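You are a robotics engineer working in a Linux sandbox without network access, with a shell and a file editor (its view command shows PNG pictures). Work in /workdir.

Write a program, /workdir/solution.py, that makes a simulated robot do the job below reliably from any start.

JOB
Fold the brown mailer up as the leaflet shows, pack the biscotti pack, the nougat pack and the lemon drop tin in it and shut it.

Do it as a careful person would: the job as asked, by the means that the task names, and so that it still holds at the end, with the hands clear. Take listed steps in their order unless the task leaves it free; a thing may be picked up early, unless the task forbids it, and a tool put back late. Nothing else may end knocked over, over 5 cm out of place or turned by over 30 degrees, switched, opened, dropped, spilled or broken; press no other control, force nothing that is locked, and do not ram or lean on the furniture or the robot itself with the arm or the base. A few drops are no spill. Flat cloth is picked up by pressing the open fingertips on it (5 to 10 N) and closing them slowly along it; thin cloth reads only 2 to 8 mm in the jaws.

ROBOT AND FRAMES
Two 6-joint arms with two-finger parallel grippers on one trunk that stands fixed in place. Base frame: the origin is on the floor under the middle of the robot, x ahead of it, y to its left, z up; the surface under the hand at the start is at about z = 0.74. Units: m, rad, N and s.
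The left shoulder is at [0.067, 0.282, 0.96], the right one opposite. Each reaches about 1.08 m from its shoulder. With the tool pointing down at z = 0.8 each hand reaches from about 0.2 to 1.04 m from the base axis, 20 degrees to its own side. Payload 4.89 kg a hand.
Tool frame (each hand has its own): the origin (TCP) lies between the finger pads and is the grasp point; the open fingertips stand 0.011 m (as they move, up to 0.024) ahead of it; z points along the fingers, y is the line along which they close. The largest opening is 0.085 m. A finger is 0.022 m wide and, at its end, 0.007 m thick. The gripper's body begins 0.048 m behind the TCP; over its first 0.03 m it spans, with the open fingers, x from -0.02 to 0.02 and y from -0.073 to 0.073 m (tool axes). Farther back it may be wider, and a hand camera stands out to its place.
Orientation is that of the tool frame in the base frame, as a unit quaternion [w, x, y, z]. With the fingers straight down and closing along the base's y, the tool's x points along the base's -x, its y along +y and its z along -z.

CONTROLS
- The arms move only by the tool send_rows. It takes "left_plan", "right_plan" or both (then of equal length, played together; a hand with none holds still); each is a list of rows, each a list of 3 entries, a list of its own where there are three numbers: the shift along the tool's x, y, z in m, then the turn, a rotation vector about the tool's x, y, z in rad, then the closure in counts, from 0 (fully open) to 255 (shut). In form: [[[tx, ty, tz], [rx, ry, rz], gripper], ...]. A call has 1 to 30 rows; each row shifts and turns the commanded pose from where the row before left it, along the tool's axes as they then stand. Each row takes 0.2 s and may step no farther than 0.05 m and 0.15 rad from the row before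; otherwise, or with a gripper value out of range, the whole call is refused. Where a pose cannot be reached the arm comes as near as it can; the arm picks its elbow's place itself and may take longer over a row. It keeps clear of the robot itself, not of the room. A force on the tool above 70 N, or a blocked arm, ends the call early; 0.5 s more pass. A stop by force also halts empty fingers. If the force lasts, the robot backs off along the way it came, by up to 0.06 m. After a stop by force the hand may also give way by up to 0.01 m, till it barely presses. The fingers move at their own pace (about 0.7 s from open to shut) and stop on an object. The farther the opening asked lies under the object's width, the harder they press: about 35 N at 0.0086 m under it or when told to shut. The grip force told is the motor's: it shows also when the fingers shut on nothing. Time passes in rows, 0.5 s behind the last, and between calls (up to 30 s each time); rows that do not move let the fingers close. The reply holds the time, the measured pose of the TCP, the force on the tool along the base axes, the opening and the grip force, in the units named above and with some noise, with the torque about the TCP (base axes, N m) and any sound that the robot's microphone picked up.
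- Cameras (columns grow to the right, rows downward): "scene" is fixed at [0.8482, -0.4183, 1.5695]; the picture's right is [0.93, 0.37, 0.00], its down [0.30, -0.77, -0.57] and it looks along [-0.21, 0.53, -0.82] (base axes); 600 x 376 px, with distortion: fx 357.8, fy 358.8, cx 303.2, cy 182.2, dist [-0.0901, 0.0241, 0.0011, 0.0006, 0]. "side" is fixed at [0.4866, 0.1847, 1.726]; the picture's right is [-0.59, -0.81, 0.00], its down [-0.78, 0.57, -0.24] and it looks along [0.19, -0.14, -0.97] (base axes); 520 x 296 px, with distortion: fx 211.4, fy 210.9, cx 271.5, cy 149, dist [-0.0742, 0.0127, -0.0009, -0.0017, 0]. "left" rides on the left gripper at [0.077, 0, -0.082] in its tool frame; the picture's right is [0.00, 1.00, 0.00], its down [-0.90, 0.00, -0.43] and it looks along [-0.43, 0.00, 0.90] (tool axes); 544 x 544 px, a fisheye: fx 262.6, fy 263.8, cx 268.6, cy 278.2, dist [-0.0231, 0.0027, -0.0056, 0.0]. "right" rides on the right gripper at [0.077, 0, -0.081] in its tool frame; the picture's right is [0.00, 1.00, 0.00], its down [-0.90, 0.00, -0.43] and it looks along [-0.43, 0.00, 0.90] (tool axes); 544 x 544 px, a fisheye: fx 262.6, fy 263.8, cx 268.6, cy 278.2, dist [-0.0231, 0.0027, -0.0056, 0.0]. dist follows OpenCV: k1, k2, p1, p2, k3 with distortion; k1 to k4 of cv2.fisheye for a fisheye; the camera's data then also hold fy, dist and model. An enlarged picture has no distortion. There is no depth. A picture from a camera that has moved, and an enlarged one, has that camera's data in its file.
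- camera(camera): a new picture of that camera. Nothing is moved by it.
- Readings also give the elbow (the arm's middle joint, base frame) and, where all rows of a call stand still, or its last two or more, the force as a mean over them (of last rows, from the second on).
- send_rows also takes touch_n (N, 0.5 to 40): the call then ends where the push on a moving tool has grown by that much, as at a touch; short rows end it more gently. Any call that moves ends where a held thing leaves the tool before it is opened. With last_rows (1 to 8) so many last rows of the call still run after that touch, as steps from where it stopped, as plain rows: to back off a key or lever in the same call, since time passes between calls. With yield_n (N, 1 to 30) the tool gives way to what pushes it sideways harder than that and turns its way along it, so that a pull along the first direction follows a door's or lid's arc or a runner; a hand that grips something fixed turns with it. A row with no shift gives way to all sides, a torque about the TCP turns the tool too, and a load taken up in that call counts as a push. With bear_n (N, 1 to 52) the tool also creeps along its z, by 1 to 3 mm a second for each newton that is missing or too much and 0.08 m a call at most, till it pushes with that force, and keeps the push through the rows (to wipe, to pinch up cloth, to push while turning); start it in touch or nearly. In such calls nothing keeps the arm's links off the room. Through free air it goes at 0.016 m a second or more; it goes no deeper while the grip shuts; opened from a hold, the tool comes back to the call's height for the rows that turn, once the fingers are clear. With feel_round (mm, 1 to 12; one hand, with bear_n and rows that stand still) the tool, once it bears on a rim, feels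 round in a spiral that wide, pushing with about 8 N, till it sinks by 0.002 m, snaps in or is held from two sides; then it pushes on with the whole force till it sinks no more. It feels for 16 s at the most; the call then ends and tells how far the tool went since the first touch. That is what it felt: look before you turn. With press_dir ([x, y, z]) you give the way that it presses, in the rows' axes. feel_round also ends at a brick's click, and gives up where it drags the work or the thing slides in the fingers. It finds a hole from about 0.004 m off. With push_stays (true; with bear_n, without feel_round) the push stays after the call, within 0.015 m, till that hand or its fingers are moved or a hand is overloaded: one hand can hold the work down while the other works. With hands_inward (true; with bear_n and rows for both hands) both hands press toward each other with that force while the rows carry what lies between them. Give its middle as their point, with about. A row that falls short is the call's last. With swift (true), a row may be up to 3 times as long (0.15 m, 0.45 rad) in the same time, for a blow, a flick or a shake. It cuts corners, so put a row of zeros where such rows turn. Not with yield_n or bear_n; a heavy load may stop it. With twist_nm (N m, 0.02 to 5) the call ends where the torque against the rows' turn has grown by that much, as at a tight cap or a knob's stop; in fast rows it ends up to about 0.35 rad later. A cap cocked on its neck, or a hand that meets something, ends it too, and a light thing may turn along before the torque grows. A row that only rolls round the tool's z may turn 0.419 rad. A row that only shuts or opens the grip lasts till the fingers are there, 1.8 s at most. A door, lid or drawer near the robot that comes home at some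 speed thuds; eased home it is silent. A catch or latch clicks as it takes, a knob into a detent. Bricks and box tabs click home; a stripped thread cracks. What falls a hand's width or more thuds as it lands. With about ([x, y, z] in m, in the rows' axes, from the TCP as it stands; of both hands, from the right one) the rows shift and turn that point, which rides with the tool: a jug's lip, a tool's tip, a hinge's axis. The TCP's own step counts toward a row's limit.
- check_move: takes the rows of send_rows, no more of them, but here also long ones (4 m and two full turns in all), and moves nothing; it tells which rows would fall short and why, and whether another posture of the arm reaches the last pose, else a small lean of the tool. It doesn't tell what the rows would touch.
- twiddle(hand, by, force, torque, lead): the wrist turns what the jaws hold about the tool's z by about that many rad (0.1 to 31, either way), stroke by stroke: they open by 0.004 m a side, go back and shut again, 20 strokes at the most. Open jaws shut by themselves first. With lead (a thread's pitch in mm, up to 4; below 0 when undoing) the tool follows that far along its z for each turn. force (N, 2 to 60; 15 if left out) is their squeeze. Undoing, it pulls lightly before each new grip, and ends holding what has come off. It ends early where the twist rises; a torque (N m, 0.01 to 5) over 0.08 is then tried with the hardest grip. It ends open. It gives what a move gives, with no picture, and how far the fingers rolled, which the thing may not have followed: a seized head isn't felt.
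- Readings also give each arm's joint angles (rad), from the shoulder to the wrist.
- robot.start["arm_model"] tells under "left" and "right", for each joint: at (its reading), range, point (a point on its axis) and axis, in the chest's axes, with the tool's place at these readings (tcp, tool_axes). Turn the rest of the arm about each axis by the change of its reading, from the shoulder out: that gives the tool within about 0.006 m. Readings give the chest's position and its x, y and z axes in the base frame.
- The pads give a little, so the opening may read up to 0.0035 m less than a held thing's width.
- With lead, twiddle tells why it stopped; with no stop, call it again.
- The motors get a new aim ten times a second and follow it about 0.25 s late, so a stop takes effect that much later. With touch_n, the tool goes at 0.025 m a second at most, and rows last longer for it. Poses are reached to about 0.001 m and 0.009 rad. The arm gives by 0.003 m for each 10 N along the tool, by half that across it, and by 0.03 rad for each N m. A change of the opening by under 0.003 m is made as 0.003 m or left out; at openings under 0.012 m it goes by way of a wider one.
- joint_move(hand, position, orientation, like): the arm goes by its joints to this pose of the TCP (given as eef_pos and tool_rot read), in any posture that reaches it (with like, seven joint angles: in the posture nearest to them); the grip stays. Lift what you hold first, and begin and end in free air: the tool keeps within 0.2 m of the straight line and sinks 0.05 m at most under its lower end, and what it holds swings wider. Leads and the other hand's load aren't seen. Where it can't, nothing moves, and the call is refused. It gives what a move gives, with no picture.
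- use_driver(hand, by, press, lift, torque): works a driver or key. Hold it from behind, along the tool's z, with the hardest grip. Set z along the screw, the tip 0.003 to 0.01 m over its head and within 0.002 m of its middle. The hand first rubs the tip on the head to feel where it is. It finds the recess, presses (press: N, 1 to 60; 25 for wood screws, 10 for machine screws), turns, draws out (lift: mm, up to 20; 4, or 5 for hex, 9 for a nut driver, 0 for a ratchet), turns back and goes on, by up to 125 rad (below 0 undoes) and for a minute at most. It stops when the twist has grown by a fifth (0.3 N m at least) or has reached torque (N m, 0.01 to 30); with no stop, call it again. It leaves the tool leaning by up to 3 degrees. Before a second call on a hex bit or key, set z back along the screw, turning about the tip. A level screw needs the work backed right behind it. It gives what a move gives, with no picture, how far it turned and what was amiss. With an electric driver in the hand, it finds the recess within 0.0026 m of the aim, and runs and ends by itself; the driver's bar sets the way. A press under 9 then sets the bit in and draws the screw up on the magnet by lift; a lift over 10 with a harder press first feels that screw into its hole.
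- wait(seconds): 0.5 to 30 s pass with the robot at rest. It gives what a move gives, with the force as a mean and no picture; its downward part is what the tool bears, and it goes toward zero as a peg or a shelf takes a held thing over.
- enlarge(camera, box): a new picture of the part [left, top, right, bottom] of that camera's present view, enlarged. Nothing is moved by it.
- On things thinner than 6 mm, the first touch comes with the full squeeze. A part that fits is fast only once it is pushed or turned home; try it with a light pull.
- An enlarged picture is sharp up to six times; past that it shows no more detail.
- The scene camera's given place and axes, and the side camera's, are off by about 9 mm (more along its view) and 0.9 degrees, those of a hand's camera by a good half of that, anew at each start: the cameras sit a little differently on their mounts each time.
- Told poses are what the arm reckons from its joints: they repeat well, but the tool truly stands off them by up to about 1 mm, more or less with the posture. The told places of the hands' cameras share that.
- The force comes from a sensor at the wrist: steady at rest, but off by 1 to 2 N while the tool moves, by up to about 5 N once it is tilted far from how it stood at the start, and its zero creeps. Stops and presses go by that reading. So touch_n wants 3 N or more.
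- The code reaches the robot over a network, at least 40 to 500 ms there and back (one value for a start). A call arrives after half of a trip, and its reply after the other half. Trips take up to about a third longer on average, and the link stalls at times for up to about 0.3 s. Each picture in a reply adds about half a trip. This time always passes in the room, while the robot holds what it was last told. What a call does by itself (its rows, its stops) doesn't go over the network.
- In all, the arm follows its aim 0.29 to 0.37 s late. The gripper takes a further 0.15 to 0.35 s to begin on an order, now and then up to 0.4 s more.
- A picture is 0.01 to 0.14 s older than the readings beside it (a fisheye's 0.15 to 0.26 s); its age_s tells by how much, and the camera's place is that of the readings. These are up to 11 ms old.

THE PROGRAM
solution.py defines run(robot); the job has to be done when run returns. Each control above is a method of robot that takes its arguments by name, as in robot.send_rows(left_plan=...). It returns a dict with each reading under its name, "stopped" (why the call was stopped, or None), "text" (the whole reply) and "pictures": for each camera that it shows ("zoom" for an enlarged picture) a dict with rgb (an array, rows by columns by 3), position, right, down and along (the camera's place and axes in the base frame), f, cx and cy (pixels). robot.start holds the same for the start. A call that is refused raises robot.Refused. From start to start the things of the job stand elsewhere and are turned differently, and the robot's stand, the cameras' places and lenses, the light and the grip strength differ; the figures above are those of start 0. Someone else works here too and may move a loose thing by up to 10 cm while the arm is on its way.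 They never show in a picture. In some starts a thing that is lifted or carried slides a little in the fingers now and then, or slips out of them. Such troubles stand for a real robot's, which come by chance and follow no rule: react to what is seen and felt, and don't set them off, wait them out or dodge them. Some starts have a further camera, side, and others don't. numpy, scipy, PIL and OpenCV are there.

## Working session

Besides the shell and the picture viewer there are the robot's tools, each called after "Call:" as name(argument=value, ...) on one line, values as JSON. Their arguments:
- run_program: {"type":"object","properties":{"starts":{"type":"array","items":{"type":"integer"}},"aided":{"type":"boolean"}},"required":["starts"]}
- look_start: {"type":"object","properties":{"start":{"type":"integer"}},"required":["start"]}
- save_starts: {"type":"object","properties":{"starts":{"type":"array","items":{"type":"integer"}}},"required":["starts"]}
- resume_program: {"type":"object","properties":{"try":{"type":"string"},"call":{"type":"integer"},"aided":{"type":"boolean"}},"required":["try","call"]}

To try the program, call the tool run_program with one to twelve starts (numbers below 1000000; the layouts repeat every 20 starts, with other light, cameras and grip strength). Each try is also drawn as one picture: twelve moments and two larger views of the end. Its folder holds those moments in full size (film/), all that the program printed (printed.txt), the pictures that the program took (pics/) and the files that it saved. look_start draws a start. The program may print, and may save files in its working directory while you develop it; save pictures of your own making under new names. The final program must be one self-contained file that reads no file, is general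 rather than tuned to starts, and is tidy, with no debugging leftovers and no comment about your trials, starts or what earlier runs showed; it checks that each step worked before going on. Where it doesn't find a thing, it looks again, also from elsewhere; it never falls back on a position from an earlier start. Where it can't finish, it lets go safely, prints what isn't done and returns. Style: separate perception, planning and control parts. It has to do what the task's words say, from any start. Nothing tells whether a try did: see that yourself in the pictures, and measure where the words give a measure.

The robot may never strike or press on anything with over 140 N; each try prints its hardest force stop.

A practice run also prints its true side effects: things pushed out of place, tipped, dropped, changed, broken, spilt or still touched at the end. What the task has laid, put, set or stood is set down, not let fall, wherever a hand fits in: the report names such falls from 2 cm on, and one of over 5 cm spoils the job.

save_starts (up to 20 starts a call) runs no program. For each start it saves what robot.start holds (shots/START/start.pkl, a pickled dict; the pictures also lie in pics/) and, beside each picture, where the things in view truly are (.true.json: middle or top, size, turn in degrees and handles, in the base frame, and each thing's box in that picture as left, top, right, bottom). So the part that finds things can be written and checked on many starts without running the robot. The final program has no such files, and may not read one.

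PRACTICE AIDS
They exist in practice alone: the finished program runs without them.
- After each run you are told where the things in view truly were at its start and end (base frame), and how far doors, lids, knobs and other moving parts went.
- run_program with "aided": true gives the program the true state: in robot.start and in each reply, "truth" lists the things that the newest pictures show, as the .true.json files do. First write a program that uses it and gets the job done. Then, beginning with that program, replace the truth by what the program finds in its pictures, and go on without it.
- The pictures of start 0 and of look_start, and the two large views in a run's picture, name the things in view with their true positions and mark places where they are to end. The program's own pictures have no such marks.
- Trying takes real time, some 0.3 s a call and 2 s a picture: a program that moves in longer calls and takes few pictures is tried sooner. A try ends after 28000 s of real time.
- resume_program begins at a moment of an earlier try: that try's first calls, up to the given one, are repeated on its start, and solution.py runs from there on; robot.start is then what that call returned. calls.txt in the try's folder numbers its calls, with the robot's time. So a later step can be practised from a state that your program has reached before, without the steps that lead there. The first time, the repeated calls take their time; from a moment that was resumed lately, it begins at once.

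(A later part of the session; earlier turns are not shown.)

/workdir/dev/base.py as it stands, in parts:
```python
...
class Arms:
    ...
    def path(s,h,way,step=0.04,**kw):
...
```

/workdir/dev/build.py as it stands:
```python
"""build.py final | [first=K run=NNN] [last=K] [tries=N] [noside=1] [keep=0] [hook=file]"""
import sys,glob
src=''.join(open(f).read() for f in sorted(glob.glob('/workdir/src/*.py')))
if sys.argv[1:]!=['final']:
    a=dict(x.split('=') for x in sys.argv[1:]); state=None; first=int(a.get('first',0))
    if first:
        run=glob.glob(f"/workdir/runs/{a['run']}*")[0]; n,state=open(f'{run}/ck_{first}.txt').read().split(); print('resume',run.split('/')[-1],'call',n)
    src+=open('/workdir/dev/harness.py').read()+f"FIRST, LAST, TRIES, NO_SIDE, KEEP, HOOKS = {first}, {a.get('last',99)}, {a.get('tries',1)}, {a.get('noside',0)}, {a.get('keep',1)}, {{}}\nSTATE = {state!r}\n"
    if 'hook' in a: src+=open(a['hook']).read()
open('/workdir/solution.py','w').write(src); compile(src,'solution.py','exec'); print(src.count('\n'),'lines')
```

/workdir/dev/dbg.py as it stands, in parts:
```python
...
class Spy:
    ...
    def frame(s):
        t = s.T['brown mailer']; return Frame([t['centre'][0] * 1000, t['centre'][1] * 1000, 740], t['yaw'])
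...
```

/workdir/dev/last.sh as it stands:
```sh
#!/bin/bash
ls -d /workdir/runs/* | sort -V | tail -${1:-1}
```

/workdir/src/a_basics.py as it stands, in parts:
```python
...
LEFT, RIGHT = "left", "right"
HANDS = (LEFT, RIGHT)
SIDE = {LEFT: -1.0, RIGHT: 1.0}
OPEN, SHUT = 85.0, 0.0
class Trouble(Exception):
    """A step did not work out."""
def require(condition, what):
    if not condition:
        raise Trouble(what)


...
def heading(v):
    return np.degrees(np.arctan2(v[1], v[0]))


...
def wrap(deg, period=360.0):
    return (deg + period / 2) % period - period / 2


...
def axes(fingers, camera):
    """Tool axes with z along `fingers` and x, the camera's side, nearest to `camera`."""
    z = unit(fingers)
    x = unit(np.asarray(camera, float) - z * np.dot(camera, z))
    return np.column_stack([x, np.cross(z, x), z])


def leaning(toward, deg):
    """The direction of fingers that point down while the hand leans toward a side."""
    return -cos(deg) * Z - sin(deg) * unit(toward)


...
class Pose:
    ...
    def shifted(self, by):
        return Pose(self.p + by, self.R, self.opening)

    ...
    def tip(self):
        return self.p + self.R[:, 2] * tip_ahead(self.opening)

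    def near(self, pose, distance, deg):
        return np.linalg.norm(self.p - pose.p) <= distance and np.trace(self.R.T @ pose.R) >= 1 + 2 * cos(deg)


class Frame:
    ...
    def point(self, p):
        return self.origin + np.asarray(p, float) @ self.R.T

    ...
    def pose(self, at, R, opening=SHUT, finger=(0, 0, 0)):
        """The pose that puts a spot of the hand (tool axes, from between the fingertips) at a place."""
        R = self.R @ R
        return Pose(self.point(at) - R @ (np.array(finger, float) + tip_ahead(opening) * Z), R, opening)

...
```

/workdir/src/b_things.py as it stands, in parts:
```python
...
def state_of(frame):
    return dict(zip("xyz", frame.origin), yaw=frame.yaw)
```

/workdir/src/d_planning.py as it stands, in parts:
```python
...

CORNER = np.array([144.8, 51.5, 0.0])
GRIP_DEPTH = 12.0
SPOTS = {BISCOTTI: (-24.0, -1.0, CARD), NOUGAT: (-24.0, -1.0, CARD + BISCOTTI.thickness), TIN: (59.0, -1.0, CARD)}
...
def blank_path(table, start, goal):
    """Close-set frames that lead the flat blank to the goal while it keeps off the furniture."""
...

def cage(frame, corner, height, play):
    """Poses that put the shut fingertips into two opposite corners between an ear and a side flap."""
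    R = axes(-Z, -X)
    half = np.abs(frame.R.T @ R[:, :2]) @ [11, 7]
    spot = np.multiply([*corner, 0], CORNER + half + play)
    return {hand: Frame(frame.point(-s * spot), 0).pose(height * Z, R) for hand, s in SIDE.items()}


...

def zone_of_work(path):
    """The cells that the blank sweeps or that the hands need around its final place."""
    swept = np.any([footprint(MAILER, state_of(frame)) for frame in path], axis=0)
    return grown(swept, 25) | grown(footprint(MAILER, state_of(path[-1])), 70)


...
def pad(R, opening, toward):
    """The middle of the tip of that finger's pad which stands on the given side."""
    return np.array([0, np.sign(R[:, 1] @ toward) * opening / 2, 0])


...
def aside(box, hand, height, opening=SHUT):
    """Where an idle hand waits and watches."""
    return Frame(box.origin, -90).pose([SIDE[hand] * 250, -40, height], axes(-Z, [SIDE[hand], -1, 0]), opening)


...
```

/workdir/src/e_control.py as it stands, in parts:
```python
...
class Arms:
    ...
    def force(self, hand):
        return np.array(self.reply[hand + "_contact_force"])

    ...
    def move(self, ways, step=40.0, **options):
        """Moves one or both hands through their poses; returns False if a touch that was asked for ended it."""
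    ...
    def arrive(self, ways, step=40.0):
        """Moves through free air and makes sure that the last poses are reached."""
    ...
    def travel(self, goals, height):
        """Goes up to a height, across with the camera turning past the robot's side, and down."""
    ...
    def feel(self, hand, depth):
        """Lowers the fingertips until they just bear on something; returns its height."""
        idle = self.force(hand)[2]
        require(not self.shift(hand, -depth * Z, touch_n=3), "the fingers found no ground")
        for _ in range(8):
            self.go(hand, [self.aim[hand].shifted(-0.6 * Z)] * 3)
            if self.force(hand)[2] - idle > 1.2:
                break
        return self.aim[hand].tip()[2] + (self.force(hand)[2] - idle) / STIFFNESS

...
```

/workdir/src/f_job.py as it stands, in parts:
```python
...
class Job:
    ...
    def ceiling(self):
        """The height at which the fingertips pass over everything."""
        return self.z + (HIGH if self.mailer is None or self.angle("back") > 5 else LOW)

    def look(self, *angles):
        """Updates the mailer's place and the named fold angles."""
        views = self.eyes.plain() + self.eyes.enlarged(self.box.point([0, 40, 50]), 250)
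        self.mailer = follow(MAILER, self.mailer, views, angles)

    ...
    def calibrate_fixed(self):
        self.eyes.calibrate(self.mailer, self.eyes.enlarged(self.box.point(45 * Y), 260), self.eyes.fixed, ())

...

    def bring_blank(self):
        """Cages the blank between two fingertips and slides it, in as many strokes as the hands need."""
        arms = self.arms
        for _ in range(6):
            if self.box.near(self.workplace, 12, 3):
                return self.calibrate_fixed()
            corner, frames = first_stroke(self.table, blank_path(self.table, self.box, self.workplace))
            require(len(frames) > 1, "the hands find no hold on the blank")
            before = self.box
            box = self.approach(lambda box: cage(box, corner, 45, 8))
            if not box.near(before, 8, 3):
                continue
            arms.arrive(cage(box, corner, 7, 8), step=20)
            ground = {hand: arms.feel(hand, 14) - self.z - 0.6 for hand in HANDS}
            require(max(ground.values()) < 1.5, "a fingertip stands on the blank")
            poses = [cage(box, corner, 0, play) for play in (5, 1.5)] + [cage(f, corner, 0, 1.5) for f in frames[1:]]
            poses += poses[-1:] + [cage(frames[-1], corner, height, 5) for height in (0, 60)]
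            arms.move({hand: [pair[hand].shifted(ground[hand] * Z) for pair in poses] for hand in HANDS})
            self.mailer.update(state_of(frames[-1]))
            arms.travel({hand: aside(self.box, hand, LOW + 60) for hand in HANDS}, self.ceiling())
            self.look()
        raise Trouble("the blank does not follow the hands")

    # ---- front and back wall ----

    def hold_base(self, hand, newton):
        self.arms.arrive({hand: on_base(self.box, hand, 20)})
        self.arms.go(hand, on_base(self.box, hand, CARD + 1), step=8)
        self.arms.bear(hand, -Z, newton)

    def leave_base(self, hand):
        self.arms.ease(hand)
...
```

```bash
cd /workdir && python3 - <<'E'
import re
p='/workdir/src/d_planning.py'; s=open(p).read()
a=s.index('def cage('); b=s.index('def zone_of_work')
s=s[:a]+'''def between_pads(frame, span, height, play):
    """Poses that set one pad of each hand against two opposite edges of the flat blank."""
    middle, across, half = span
    poses = {}
    for hand, s in SIDE.items():
        R = axes(leaning(-s * across, 6), np.cross(Z, across))
        poses[hand] = frame.pose(middle - s * (half + play) * across + height * Z, R, 64, pad(R, 64, -s * across))
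    return poses


def first_stroke(table, path):
    """The span by which the hands can take the blank farthest along its path, and that part of the path."""
    def askew(frame, span):
        return abs(wrap(heading(frame.R @ span[1]) - 90))

    def fits(frame, span):
        pads = [frame.point(span[0] + s * (span[2] + 10) * span[1]) for s in (-1, 1)]
        return askew(frame, span) < 72 and table.to_edge(pads).min() > 12 and table.to_fixed(pads).min() > 40

    strokes = [(span, list(itertools.takewhile(lambda frame: fits(frame, span), path))) for span in SPANS]
    return max(strokes, key=lambda stroke: len(stroke[1]))


'''+s[b:]
s=s.replace('''CORNER = np.array([144.8, 51.5, 0.0])
''','''# Opposite edges of the flat blank: the point between them, the direction to the left hand's, half their distance.
SPANS = [(np.array(middle), sign * across, half) for middle, across, half in (
    ([0, 76.5, 0], X, 144.8), ([0, -76.5, 0], X, 144.8), ([0, 175.7, 0], X, 135.9), ([28, 77.9, 0], Y, 189.6))
    for sign in (1, -1)]
''')
open(p,'w').write(s)

p='/workdir/src/a_basics.py'; s=open(p).read()
s=s.replace('''    def near(self, pose''','''    def sole(self):
        """The height of the lower pad's tip."""
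        return self.tip()[2] - abs(self.R[2, 1]) * self.opening / 2

    def near(self, pose''')
open(p,'w').write(s)
p='/workdir/src/e_control.py'; s=open(p).read()
s=s.replace("return self.aim[hand].tip()[2] + (self","return self.aim[hand].sole() + (self")
open(p,'w').write(s)

p='/workdir/src/f_job.py'; s=open(p).read()
a=s.index('    def bring_blank'); b=s.index('    # ---- front and back wall')
s=s[:a]+'''    def slide_blank(self, span, frames):
        """Takes the blank lightly between two pads that rest on the table and leads it through some frames."""
        arms, box = self.arms, self.box
        arms.arrive(between_pads(box, span, 7, 6), step=20)
        idle = arms.force(LEFT) - arms.force(RIGHT)
        ground = {hand: arms.feel(hand, 14) - self.z - 0.7 for hand in HANDS}
        require(abs(ground[LEFT] - ground[RIGHT]) < 3.5, "a finger stands on the blank")

        def lead(*stages):
            pairs = [between_pads(frame, span, height, play) for frame, height, play in stages]
            arms.move({hand: [pair[hand].shifted(ground[hand] * Z) for pair in pairs] for hand in HANDS})

        lead((box, 0, 4), (box, 0, 2))
        for play in np.arange(0.5, -4.1, -0.75):
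            lead((box, 0, play), (box, 0, play))
            if (arms.force(LEFT) - arms.force(RIGHT) - idle) @ box.R @ span[1] / 2 > 6:
                break
        lead(*[(frame, 0, play) for frame in frames[1:] + frames[-1:]], (frames[-1], 0, 5), (frames[-1], 20, 5), (frames[-1], 90, 5))
        self.mailer.update(state_of(frames[-1]))

    def bring_blank(self):
        """Slides the blank to the workplace, in as many strokes as the hands need."""
        for _ in range(8):
            if self.box.near(self.workplace, 12, 3):
                return self.calibrate_fixed()
            span, frames = first_stroke(self.table, blank_path(self.table, self.box, self.workplace))
            require(len(frames) > 1, "the hands find no hold on the blank")
            self.arms.travel(between_pads(self.box, span, 70, 6), self.ceiling())
            self.look()
            if self.box.near(frames[0], 5, 2):
                self.slide_blank(span, frames)
                self.arms.travel({hand: aside(self.box, hand, 200, OPEN) for hand in HANDS}, self.ceiling())
                self.look()
        raise Trouble("the blank does not follow the hands")

'''+s[b:]
open(p,'w').write(s)
E
python3 dev/build.py first=2 run=050
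```

```text
resume 050_start5 call 43
1603 lines
```

Call:
resume_program(try="050_start5", call=43, aided=true)

```text
start 5: the program ran to its end; ended at 836 s after 397 calls; force stops 0; side effects: none; picture: runs/052_start5/film.png
truly, at the start (base frame, m): brown mailer middle [0.581, 0.019, 0.741], turned 59.0 degrees; biscotti pack middle [0.532, 0.404, 0.751], turned 130.0 degrees; brown mailer inside top [0.577, 0.021, 0.743], turned 59.0 degrees; nougat pack middle [0.502, 0.287, 0.749], turned -6.0 degrees; lemon drop tin middle [0.648, -0.183, 0.75], turned 89.0 degrees; brown mailer right lid wing middle [0.495, 0.196, 0.741], turned to 0.0 degrees (shut 90.0, open 0.0); brown mailer left front ear middle [0.59, -0.125, 0.741], turned to -0.0 degrees (shut 90.0, open 0.0); brown mailer right back ear middle [0.572, 0.162, 0.741], turned to 0.0 degrees (shut 90.0, open 0.0); brown mailer front wall middle [0.652, -0.024, 0.741], turned to 0.0 degrees (shut 90.0, open 0.0); brown mailer left outer wall middle [0.515, -0.091, 0.741], turned to -0.0 degrees (shut 90.0, open 0.0); brown mailer left wall top middle [0.499, -0.118, 0.741], turned to 0.0 degrees (shut 90.0, open 0.0); brown mailer right inner wall middle [0.679, 0.183, 0.741], turned to 0.0 degrees (shut 90.0, open 0.0); brown mailer right wall top middle [0.663, 0.156, 0.741], turned to 0.0 degrees (shut 90.0, open 0.0); brown mailer left inner wall middle [0.483, -0.146, 0.741], turned to 0.0 degrees (shut 90.0, open 0.0); brown mailer lid middle [0.44, 0.103, 0.741], turned to -0.0 degrees (shut 90.0, open 0.0); brown mailer tuck flap middle [0.373, 0.143, 0.741], turned to -0.0 degrees (shut 90.0, open 0.0)
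truly, at the end (base frame, m): brown mailer middle [0.55, 0.043, 0.741], turned -83.0 degrees; biscotti pack middle [0.549, 0.064, 0.754], turned 98.0 degrees; brown mailer inside top [0.554, 0.043, 0.743], turned -83.0 degrees; nougat pack middle [0.548, 0.063, 0.774], turned -81.0 degrees; lemon drop tin middle [0.721, -0.257, 0.75], turned 43.0 degrees; brown mailer right lid wing middle [0.631, -0.056, 0.851], turned to 0.8 degrees (shut 90.0, open 0.0); brown mailer right wall top middle [0.562, -0.052, 0.799], turned to 93.0 degrees (shut 90.0, open 0.0); brown mailer tuck flap middle [0.638, 0.054, 0.925], turned to 0.3 degrees (shut 90.0, open 0.0); brown mailer lid middle [0.617, 0.051, 0.85], turned to -16.8 degrees (shut 90.0, open 0.0); brown mailer right back ear middle [0.592, -0.048, 0.769], turned to 89.5 degrees (shut 90.0, open 0.0); brown mailer right outer wall middle [0.562, -0.055, 0.771], turned to 89.5 degrees (shut 90.0, open 0.0); brown mailer right inner wall middle [0.561, -0.048, 0.771], turned to 86.3 degrees (shut 90.0, open 0.0); brown mailer right front ear middle [0.532, -0.056, 0.769], turned to 89.5 degrees (shut 90.0, open 0.0); brown mailer back wall middle [0.603, 0.05, 0.771], turned to 90.6 degrees (shut 90.0, open 0.0); brown mailer front wall middle [0.496, 0.036, 0.77], turned to 89.5 degrees (shut 90.0, open 0.0); brown mailer left lid wing middle [0.603, 0.159, 0.851], turned to 0.8 degrees (shut 90.0, open 0.0)
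truly, parts that move: brown mailer right lid wing turns from 90 (shut) to 0 (open) degrees: 0 at the start, 0 to 1.4 on the way, 0.8 at the end; brown mailer left front ear turns from 90 (shut) to 0 (open) degrees: -0 at the start, -7.8 to 149.9 on the way, 89.5 at the end; brown mailer right back ear turns from 90 (shut) to 0 (open) degrees: 0 at the start, -1 to 144 on the way, 89.5 at the end; brown mailer front wall turns from 90 (shut) to 0 (open) degrees: 0 at the start, 0 to 140.2 on the way, 89.5 at the end; brown mailer left outer wall turns from 90 (shut) to 0 (open) degrees: -0 at the start, -6.3 to 90.4 on the way, 89.6 at the end; brown mailer left wall top turns from 90 (shut) to 0 (open) degrees: 0 at the start, -1.8 to 98.2 on the way, 81.6 at the end; brown mailer right inner wall turns from 90 (shut) to 0 (open) degrees: 0 at the start, 0 to 110.3 on the way, 86.3 at the end; brown mailer right wall top turns from 90 (shut) to 0 (open) degrees: 0 at the start, 0 to 94.9 on the way, 93 at the end
While trying to pack the lemon drop tin: the lemon drop tin cannot be gripped.
```

```bash
cd /workdir && cat $(dev/last.sh)/log.txt | cut -c1-170 | head -150
```

```text
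== 2 bring the blank to the workplace (call 47, 89 s)
 48 arrive<travel L[119 -76 73]w64 R[-119 -76 73]w64 box[0 0]0 bis[306 239 -0]71 nou[333 101 -0]31 lem[-166 -261 -0]-16
 52   LOOK mai err[0.1 -0.2 0.3] bare0.00 0.2s
 53 arrive<slide_blank L[119 -76 10]w64 R[-118 -76 10]w64
 54 feel<slide_blank L[118.9 -76.6 2.5]w64
 55 feel<slide_blank L[118.8 -76.7 2.4]w64
 56 feel<slide_blank R[-118.1 -76.3 3.8]w65
 57 feel<slide_blank R[-118.1 -76.3 3.7]w65
 58 slide_blank<bring_blank L[115 -77 3]w64 R[-116 -76 4]w65
 59 slide_blank<bring_blank L[114 -76 3]w64 R[-114 -77 4]w65 RF[-2 0 3]
 60 slide_blank<bring_blank L[113 -76 3]w64 R[-114 -76 4]w65 RF[-2 1 4]
 61 slide_blank<bring_blank L[113 -76 3]w64 R[-114 -76 4]w65 RF[-2 1 4]
 62 slide_blank<bring_blank L[112 -76 3]w64 R[-113 -77 4]w65 RF[-2 1 4]
 63 slide_blank<bring_blank L[111 -76 3]w64 R[-113 -77 4]w65 RF[-4 1 4] box[-1 1]0
 64 slide_blank<bring_blank L[111 -76 3]w64 R[-113 -77 4]w65 RF[-4 1 4]
 65 slide_blank<bring_blank L[111 -76 3]w65 LF[6 0 -1] R[-112 -76 3]w66 RF[-7 1 4]
 66 slide_blank<bring_blank L[16 -147 92]w64 R[-168 3 93]w64 box[-28 -13]-39
 67 arrive<travel L[48 248 201]w85 R[-125 -221 200]w85 box[0 -1]0
 71   LOOK mai err[0.2 0.5 0.3] bare0.00 0.2s
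 72 arrive<travel L[28 242 73]w64 R[28 -86 73]w64
 76   LOOK mai err[0.0 0.7 0.3] bare0.00 0.2s
 77 arrive<slide_blank L[28 242 10]w64 R[28 -86 11]w64
 78 feel<slide_blank L[28.4 241.9 2.9]w64
 79 feel<slide_blank L[28.4 241.9 2.9]w64
 80 feel<slide_blank L[28.1 241.7 2.9]w64
 81 feel<slide_blank R[28.0 -85.7 3.9]w64
 82 feel<slide_blank R[28.1 -85.7 3.8]w64
 83 slide_blank<bring_blank L[27 238 3]w64 R[28 -82 4]w65
 84 slide_blank<bring_blank L[27 236 3]w64 R[28 -81 4]w65
 85 slide_blank<bring_blank L[28 236 3]w64 R[28 -81 4]w65
 86 slide_blank<bring_blank L[28 235 3]w64 R[28 -80 4]w65 box[0 -2]0
 87 slide_blank<bring_blank L[28 234 3]w64 R[28 -80 4]w65 RF[-1 -3 3]
 88 slide_blank<bring_blank L[28 234 3]w64 R[28 -80 4]w65 RF[0 -5 2]
 89 slide_blank<bring_blank L[28 234 3]w65 LF[-0 6 -0] R[28 -80 4]w65 RF[-2 -7 2]
 90 slide_blank<bring_blank L[217 46 4]w65 LF[6 2 -0] R[-81 -52 3]w65 RF[-5 -3 3] box[-15 -2]-71
 91 slide_blank<bring_blank L[230 -28 93]w64 R[-94 -21 93]w64 box[-10 5]-91
 92 arrive<travel L[-250 45 201]w85 R[223 -121 199]w85 box[0 -1]0
 96   LOOK mai err[0.3 0.0 0.3] bare0.00 0.2s
 97 arrive<travel L[-119 76 74]w64 R[118 77 75]w64 box[0 0]0
101   LOOK mai err[-0.0 0.1 0.3] bare0.00 0.2s
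102 arrive<slide_blank L[-119 77 10]w64 R[119 76 10]w64
103 feel<slide_blank L[-118.8 76.4 2.6]w64
104 feel<slide_blank L[-118.8 76.4 2.7]w64
105 feel<slide_blank R[119.4 76.4 3.7]w64
106 feel<slide_blank R[119.3 76.4 3.7]w64
107 slide_blank<bring_blank L[-115 77 3]w64 R[115 75 4]w64
108 slide_blank<bring_blank L[-114 76 3]w64 R[114 76 4]w64
109 slide_blank<bring_blank L[-114 76 3]w64 R[112 76 4]w64
110 slide_blank<bring_blank L[-112 77 3]w64 R[113 76 4]w64
111 slide_blank<bring_blank L[-112 76 3]w64 R[112 76 4]w65
112 slide_blank<bring_blank L[-112 77 3]w64 R[112 76 4]w65 RF[3 -1 2]
113 slide_blank<bring_blank L[-112 77 3]w65 LF[-5 -1 -0] R[112 76 4]w65 RF[4 -1 2]
114 slide_blank<bring_blank L[-111 76 3]w65 LF[-7 1 0] R[112 76 4]w65 RF[6 -1 2] box[1 0]0
115 slide_blank<bring_blank L[-93 122 92]w64 R[130 43 93]w64 box[-6 10]-19
116 arrive<travel L[-250 -40 200]w85 R[251 -40 200]w85 box[1 -1]0
120   LOOK mai err[-0.3 0.7 0.1] bare0.00 0.2s
122   CALIB err[-0.3 0.7 0.1] scene[0.7 9.9 -18.9 0.1 -0.3 -1.0] side[6.5 0.7 -2.5 -0.7 0.2 -0.5]
== 3 fold the front wall up (call 122, 216 s)
123 arrive<travel L[2 16 94]w0 R[25 -93 92]w50 box[0 -1]0
127   LOOK mai err[-0.7 0.3 0.1] f=-1/-0 bare0.01 0.2s
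128 arrive<hold_base L[3 15 24]w0 box[1 0]0
129 hold_base<fold_front L[3 16 8]w0
130 bear<hold_base L[3 16 5]w0 LF[-4 -10 39]
131 arrive<prise_front LF[-4 -10 39] R[25 -92 9]w50
132 feel<prise_front LF[-4 -10 39] R[25.0 -92.7 2.9]w50
133 feel<prise_front LF[-4 -10 39] R[25.0 -92.6 3.0]w50
134 prise_front<fold_front LF[-4 -10 39] R[25 -86 3]w51
135 bear<prise_front LF[-5 -6 37] R[25 -84 3]w52 RF[2 -12 3] box[0 2]0
136 bear<prise_front LF[-5 -2 36] R[26 -81 11]w52 RF[3 -13 -2] box[0 4]1 f=8
137 bear<prise_front LF[-4 1 38] R[26 -77 22]w52 RF[1 -13 -1] box[0 5]1 f=20
138 bear<prise_front LF[-4 2 37] R[26 -69 36]w52 RF[2 -15 4] f=36
139 bear<prise_front LF[-5 2 37] R[26 -60 47]w52 RF[4 -12 6] f=50
140 ease<prise_front LF[-4 2 38] R[24 -79 70]w50 f=21
144   LOOK mai err[-0.4 0.3 -0.1] f=19/21 bare0.01 0.2s
145 arrive<fold_front LF[-4 1 38] R[25 -111 17]w36 box[0 0]0
146 fold_front LF[-4 1 38] R[25 -64 47]w37 RF[-2 -4 -4] f=56
147 fold_front LF[-4 1 38] R[25 -74 33]w36 f=41
148 grip<pinch LF[-4 1 38] R[25 -74 32]w3 f=57
149 ease<leave_base L[4 10 25]w0 box[0 2]0
150 arrive<travel L[-251 -35 199]w0 box[0 1]0
151 fold_front R[24 -23 26]w3 RF[2 -2 4] box[-1 3]0 tilt1 f=139 LfE=-4 RfE=-4
152 wait<fold_front LfE=-8 RfE=-8
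153 fold_front R[24 -53 38]w3 box[-1 1]0 f=90 LfE=-1 RfE=-1
157   LOOK mai err[-0.2 -0.0 0.1] bare0.00 0.2s
== 4 fold the back wall up (call 157, 289 s)
158 fold_back L[-82 216 106]w85 R[26 -36 149]w3 box[1 15]0 tilt20 f=70
159 arrive<fold_back L[-82 217 37]w85 box[0 15]0 tilt20
160 fold_back L[-43 216 37]w85 box[3 16]-1 tilt20
161 fold_back R[25 -54 39]w3 box[1 0]0 tilt3 f=93
162 grip<withdraw R[25 -55 40]w30 f=83
163 withdraw<fold_back R[25 -54 100]w30 box[1 -1]-1 tilt3
164 arrive<fold_back R[-5 1 113]w0
165 arrive<hold_base R[-4 1 23]w0
166 hold_base<fold_back R[-4 1 8]w0 box[2 -1]-1 tilt2
167 bear<hold_base R[-4 1 4]w0 RF[3 -6 30] box[2 -1]-1 b=4 lid=3
168 fold_back L[-62 13 150]w85 RF[3 -4 29] box[2 0]-1 b=85 lid=9
169 fold_back L[-62 54 149]w85 RF[3 -4 29] b=73 lid=6
170 grip<pinch L[-52 54 141]w3 RF[3 -4 29] b=89 lid=2
171 fold_back L[-52 54 141]w3 LF[-3 3 -5] RF[3 -4 29]
172 ease<leave_base R[-4 0 25]w0 box[3 -6]0 tilt1 b=83 lid=5
173 arrive<travel R[249 -45 200]w0 box[3 -7]0 tilt1
174 fold_back L[-52 90 138]w3 box[2 -2]0 b=73 lid=1
175 grip<withdraw L[-55 91 139]w50 box[3 -3]0 b=66
176 withdraw<fold_back L[-104 104 187]w50 box[2 -3]2 b=62
180   LOOK mai err[-0.4 -0.4 -0.3] f=84/83 b=62/62 lid=1/1 bare0.00 0.2s
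== 5 fold the right ears in (call 180, 342 s)
181 arrive<travel L[-68 -65 97]w40 box[0 0]0
182 arrive<travel L[-69 -64 95]w40
186   LOOK mai err[-0.3 -0.7 -0.3] f=84/83 b=62/62 bare0.00 0.2s
187 take_front<fold_ears L[-51 -58 40]w40 box[0 1]0
188 grip<pinch L[-50 -58 38]w3
189 take_front<fold_ears L[-50 -54 38]w3 box[-1 1]0 f=90
193   LOOK mai err[0.3 -0.4 -0.0] b=60/61 bare0.00 0.2s
194 arrive<push_flap R[152 118 43]w0 box[0 0]0 b=60
195 push_flap<fold_ears R[123 93 18]w0
196 push_flap<fold_ears R[75 47 34]w0 b=54 RbE=144
197 wait<push_flap
198 push_flap<fold_ears R[177 38 93]w0 box[1 -1]0 RbE=84
202   LOOK mai err[0.5 0.7 -0.1] b=53/54 bare0.00 0.2s
203 arrive<push_flap R[150 -87 68]w0 box[-1 -1]0
204 push_flap<fold_ears R[126 -78 32]w0 box[0 -1]0
205 push_flap<fold_ears R[75 -28 25]w0 RfE=147
206 wait<push_flap
207 push_flap<fold_ears R[178 -27 84]w0 RfE=86
211   LOOK mai err[-0.1 0.7 -0.1] b=53/54 RbE=84/84 RfE=88/86 bare0.00 0.2s
== 6 fold the left ears in (call 211, 404 s)
212 arrive<travel R[70 -53 96]w40 box[-1 -1]0
216   LOOK mai err[0.7 0.3 -0.2] f=91/90 b=53/54 bare0.00 0.2s
217 take_front<fold_ears R[51 -53 40]w40 box[-1 0]0
218 grip<pinch R[50 -53 38]w3 box[-1 1]0
219 take_front<fold_ears R[50 -54 38]w3 box[0 1]0
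220 grip<withdraw L[-51 -54 40]w40 box[0 0]0
221 withdraw<fold_ears L[-85 -54 145]w40
225   LOOK mai err[-0.2 0.4 -0.1] b=54/54 bare0.00 0.2s
226 arrive<push_flap L[-152 121 35]w0
227 push_flap<fold_ears L[-123 95 13]w0
228 push_flap<fold_ears L[-75 51 34]w0 box[0 1]0 LbE=150
229 wait<push_flap
230 push_flap<fold_ears L[-176 49 94]w0 box[0 0]0 LbE=88
234   LOOK mai err[-0.1 0.8 -0.2] b=53/53 bare0.01 0.2s
235 arrive<push_flap L[-151 -86 69]w0 box[0 -1]0
236 push_flap<fold_ears L[-124 -79 32]w0
237 push_flap<fold_ears L[-74 -29 25]w0 LfE=150
238 wait<push_flap
239 push_flap<fold_ears L[-176 -28 84]w0 box[-1 -1]0 LfE=88
243   LOOK mai err[-0.4 0.8 -0.1] b=53/54 LbE=91/88 LfE=77/88 bare0.00 0.2s
== 7 roll and lock the right wall (call 243, 468 s)
244 arrive<travel L[-114 175 162]w85 box[0 -1]0
248   LOOK mai err[0.1 0.7 -0.0] b=53/54 bare0.01 0.2s
249 take_lid<fold_side L[-65 145 122]w85
```

```bash
cd /workdir && cat $(dev/last.sh)/log.txt | cut -c1-150 | tail -n +151 | grep -v 'grip<\|wait<'
```

```text
251 take_lid<fold_side L[-56 54 144]w3 box[-1 -1]0 b=88
253 withdraw<fold_side R[84 -55 144]w40 box[-1 -3]0
257   LOOK mai err[0.2 1.4 0.1] f=84/83 Rout=0/0 bare0.01 0.2s
258 arrive<travel R[231 0 92]w40 box[0 -1]0
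259 raise_side<fold_side L[-56 56 188]w3 box[-1 7]0 tilt24 b=65
260 arrive<raise_side R[230 -0 21]w40
261 raise_side<fold_side R[186 -0 21]w40 box[-2 5]0 tilt24 Rout=3
262 raise_side<fold_side L[-55 56 144]w3 box[1 0]0 b=88 Rout=7 Rtop=4 Rin=3
263 raise_side<fold_side R[182 -0 39]w40 RF[-0 1 -4] Rout=13 Rtop=7 Rin=6
265 raise_side<fold_side R[141 1 84]w3 box[1 -1]0 lid=4 Rout=61 Rtop=0 Rin=3
267 withdraw<raise_side R[168 -9 141]w50 Rout=40
271   LOOK mai err[0.5 0.4 0.1] Rout=42/40 bare0.01 0.2s
272 arrive<roll_side R[256 0 68]w80 box[0 0]0
273 roll_side<fold_side R[149 2 97]w80 box[-3 -3]-1 b=85 Rout=85 Rtop=5 Rin=7 RfE=88 RbE=89
274 roll_side<fold_side R[112 2 70]w81 box[-3 -6]-1 b=82 lid=7 Rout=90 Rtop=71 Rin=14
275 roll_side<fold_side LF[-4 -2 2] R[111 3 60]w82 RF[-3 3 8] Rtop=85 Rin=37
276 roll_side<fold_side R[89 3 50]w38 box[-2 -3]0 Rout=87 Rtop=78 Rin=55
277 roll_side<fold_side R[87 2 42]w30 box[-2 -2]0 Rtop=82 Rin=64
278 roll_side<fold_side R[89 3 36]w23 b=85 Rout=89 Rtop=89 Rin=70
279 roll_side<fold_side LF[3 0 3] R[90 3 35]w19 RF[-8 2 1] box[0 -2]0 Rin=75
280 roll_side<fold_side LF[4 0 2] R[92 3 35]w17 RF[-8 3 5] Rtop=82 Rin=85
281 roll_side<fold_side LF[3 1 2] R[95 3 36]w9 RF[-1 2 8] Rtop=70 Rin=110
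284 withdraw<lock_side L[-122 57 208]w40 RF[-0 2 8]
285 lock_side<fold_side L[-120 -13 215]w0 RF[-1 1 7]
286 arrive<lock_side L[95 22 79]w0 RF[-1 0 5]
287 lock_side<fold_side L[96 23 69]w0 RF[-2 1 4]
288 bear<lock_side L[96 23 67]w0 LF[-0 -2 15] RF[-2 1 4]
289 bear<lock_side L[96 23 66]w0 LF[-1 -2 24] RF[-2 1 4] b=82
290 bear<lock_side L[95 23 65]w0 LF[-1 -2 36] RF[-2 2 2] Rtop=76 Rin=104
291 bear<lock_side L[95 23 65]w0 LF[-1 -3 44] RF[-2 3 0] f=88 b=85 Rtop=84 Rin=96 NOTE heard: click, click
294 ease<lock_side L[96 24 78]w0 box[-1 -2]0
295 lock_side<fold_side L[-34 3 139]w0
== 8 roll and lock the left wall (call 295, 574 s)
299   LOOK mai err[0.0 0.6 0.6] f=88/88 Lout=0/0 bare0.00 0.2s
300 arrive<travel L[-231 -0 91]w40 box[0 -1]-1
301 raise_side<fold_side R[95 4 78]w10 box[1 -2]-1 tilt1
302 arrive<raise_side L[-231 1 20]w40 box[1 -1]-1 tilt1 Lout=-3
303 raise_side<fold_side L[-185 -1 21]w40 box[1 -2]0 tilt1 Lout=-6
304 raise_side<fold_side R[95 4 33]w10 box[1 -1]-1 Lout=8 Ltop=4 Lin=3
305 raise_side<fold_side L[-181 -1 40]w40 box[1 -1]0 Lout=13 Ltop=7 Lin=6
307 raise_side<fold_side L[-141 -1 84]w3 box[1 -1]-1 Lout=61 Ltop=1 Lin=3
309 withdraw<raise_side L[-166 -10 141]w50 b=88
313   LOOK mai err[-0.6 0.7 0.6] Lout=40/50 bare0.01 0.2s
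314 arrive<roll_side L[-255 -1 68]w80
315 roll_side<fold_side L[-150 0 99]w82 box[1 0]-1 Lout=60 Ltop=27 Lin=21
316 roll_side<fold_side L[-111 1 63]w81 box[1 -1]-1 Lout=90 Ltop=72 Lin=18 LbE=90
317 roll_side<fold_side L[-111 1 54]w81 Ltop=92
318 roll_side<fold_side L[-87 1 46]w40 box[0 -1]-1 Lout=86 Ltop=89 Lin=33
319 roll_side<fold_side L[-84 2 28]w37 Lout=88 Ltop=98 Lin=42
320 roll_side<fold_side L[-84 1 13]w37 Lin=53
321 roll_side<fold_side L[-87 1 13]w30 RF[-3 1 2] Lin=60
322 roll_side<fold_side L[-89 1 13]w24 LF[4 0 -0] RF[-4 1 2] Ltop=92 Lin=70
323 roll_side<fold_side L[-92 1 14]w17 LF[4 -0 2] RF[-4 1 2] Ltop=75 Lin=96
324 roll_side<fold_side L[-95 1 13]w22 RF[-3 1 2] Ltop=79 Lin=100
325 roll_side<fold_side L[-95 1 13]w19 RF[-3 2 2]
326 roll_side<fold_side L[-95 4 33]w19 RF[-3 1 2] box[0 -1]0 NOTE heard: click, click
327 roll_side<fold_side L[-95 5 33]w10 RF[-3 1 2] box[1 -1]0
330 withdraw<lock_side R[94 -61 97]w40
331 lock_side<fold_side R[95 -130 106]w0 box[1 0]0
332 arrive<lock_side R[-97 22 79]w0 box[1 -1]0
333 lock_side<fold_side R[-95 23 69]w0
336 ease<lock_side R[-95 23 104]w0
337 lock_side<fold_side LF[2 -3 1] R[35 2 138]w0
== 9 lean the lid back (call 337, 656 s)
338 arrive<travel R[60 51 234]w50 box[1 0]0
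342   LOOK mai err[-1.1 -0.4 0.1] lid=1/1 bare0.01 0.2s
343 take_top<open_lid R[32 53 154]w50
345 open_lid LF[4 -3 1] R[31 117 128]w3 lid=-38
347 open_lid LF[2 -3 -0] R[31 86 145]w3 lid=-20
349 withdraw<open_lid R[66 120 235]w40
351 withdraw<open_lid L[-95 -59 97]w30
352 arrive<travel L[-252 -21 275]w0 R[247 -58 276]w0
356   LOOK mai err[-0.5 0.3 0.1] lid=-19/-20 bare0.00 0.2s
== 10 pack the biscotti pack (call 356, 690 s)
358   FIND bis err[-1.1 1.8 0.5] 0.4s
359 arrive<travel R[246 -54 275]w0 box[1 0]0
360 arrive<travel L[-407 -10 88]w70
361 arrive<travel L[-405 -11 86]w70
362   FIND bis err[-1.4 -0.4 0.3] 0.3s
363 pick<pack L[-406 -12 46]w70
364 pick<pack L[-406 -11 16]w70
365   FIND bis err[-0.9 -0.7 0.4] 0.3s
368 pick<pack L[-405 -12 43]w38 bis[-405 -12 32]37
369 arrive<travel L[-235 -2 95]w38 bis[-235 -2 85]-0
373   LOOK mai err[-0.6 0.5 0.0] bare0.00 0.2s
374 arrive<pack L[-24 -1 95]w38 bis[-24 -1 84]-0
375 arrive<set_down L[-24 -1 21]w38 bis[-24 -1 11]-0
376 set_down<pack L[-25 -1 13]w38 bis[-24 -1 3]-0
378 set_down<pack L[-24 -1 84]w44
379 pack L[-24 -1 145]w44
383   LOOK mai err[-0.5 0.5 0.0] bare0.01 0.2s
== 11 pack the nougat pack (call 383, 732 s)
385   FIND nou None 0.4s
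386 arrive<travel L[-211 3 300]w85 R[207 -26 299]w85
389 arrive<travel L[-211 3 300]w85 R[207 -26 300]w85
391   FIND nou err[1.5 -0.5 0.2] 0.4s
392 arrive<travel R[245 -53 275]w0
393 arrive<travel L[-349 117 81]w62
394   FIND nou err[1.1 0.4 -0.2] 0.4s
395 pick<pack L[-350 118 42]w62
396 pick<pack L[-350 117 11]w62
397   FIND nou err[0.8 0.8 0.0] 0.3s
400 pick<pack L[-350 117 39]w29 nou[-351 118 32]-4
401 arrive<travel L[-235 -1 91]w29 nou[-236 -1 85]-0
405   LOOK mai err[-0.7 0.5 0.0] bare0.00 0.2s
406 arrive<pack L[-24 -1 92]w29 box[1 -1]0 nou[-24 -1 85]-0
407 arrive<set_down L[-24 -1 39]w29 nou[-24 -1 32]-0 tilt1
408 set_down<pack L[-24 -1 32]w29 nou[-24 -1 25]1
410 set_down<pack L[-24 -1 102]w36
411 pack L[-24 -1 162]w36
415   LOOK mai err[-0.5 0.5 0.0] bare0.01 0.2s
== 12 pack the lemon drop tin (call 415, 790 s)
417   FIND lem err[1.8 0.1 1.1] 0.1s
418 arrive<travel L[-253 -17 276]w0
419 arrive<travel R[264 132 88]w79
420   FIND lem err[0.6 0.4 1.6] 0.0s
421 pick<pack R[264 133 47]w79
422 pick<pack R[264 133 17]w79
423   FIND lem err[32.7 213.8 1.0] 0.0s
424 pick<pack R[264 133 77]w79
425 arrive<travel R[79 21 87]w79 box[-12 -3]2 b=90 bis[-38 -4 3]2 nou[-38 -4 25]3
426   FIND lem err[0.7 3.4 -1.0] 0.0s
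427 arrive<travel R[263 130 87]w79
428   FIND lem err[0.0 0.1 1.6] 0.0s
429 arrive<travel R[265 131 87]w79
430   FIND lem err[0.0 0.5 1.7] 0.0s
431 pick<pack R[266 131 48]w79
432 pick<pack R[266 131 18]w79
433   FIND lem err[50.3 216.4 1.0] 0.0s
434 pick<pack R[266 131 77]w79
435 arrive<travel R[66 33 87]w79 box[-46 -18]3 lid=-17 bis[-67 -18 3]4 nou[-66 -19 25]5
436   FIND lem err[1.0 3.3 -0.9] 0.0s
!! While trying to pack the lemon drop tin: the lemon drop tin cannot be gripped.
438 withdraw<back_off L[-253 -17 345]w20
440 withdraw<back_off R[66 34 158]w85
== FAILED 12
```

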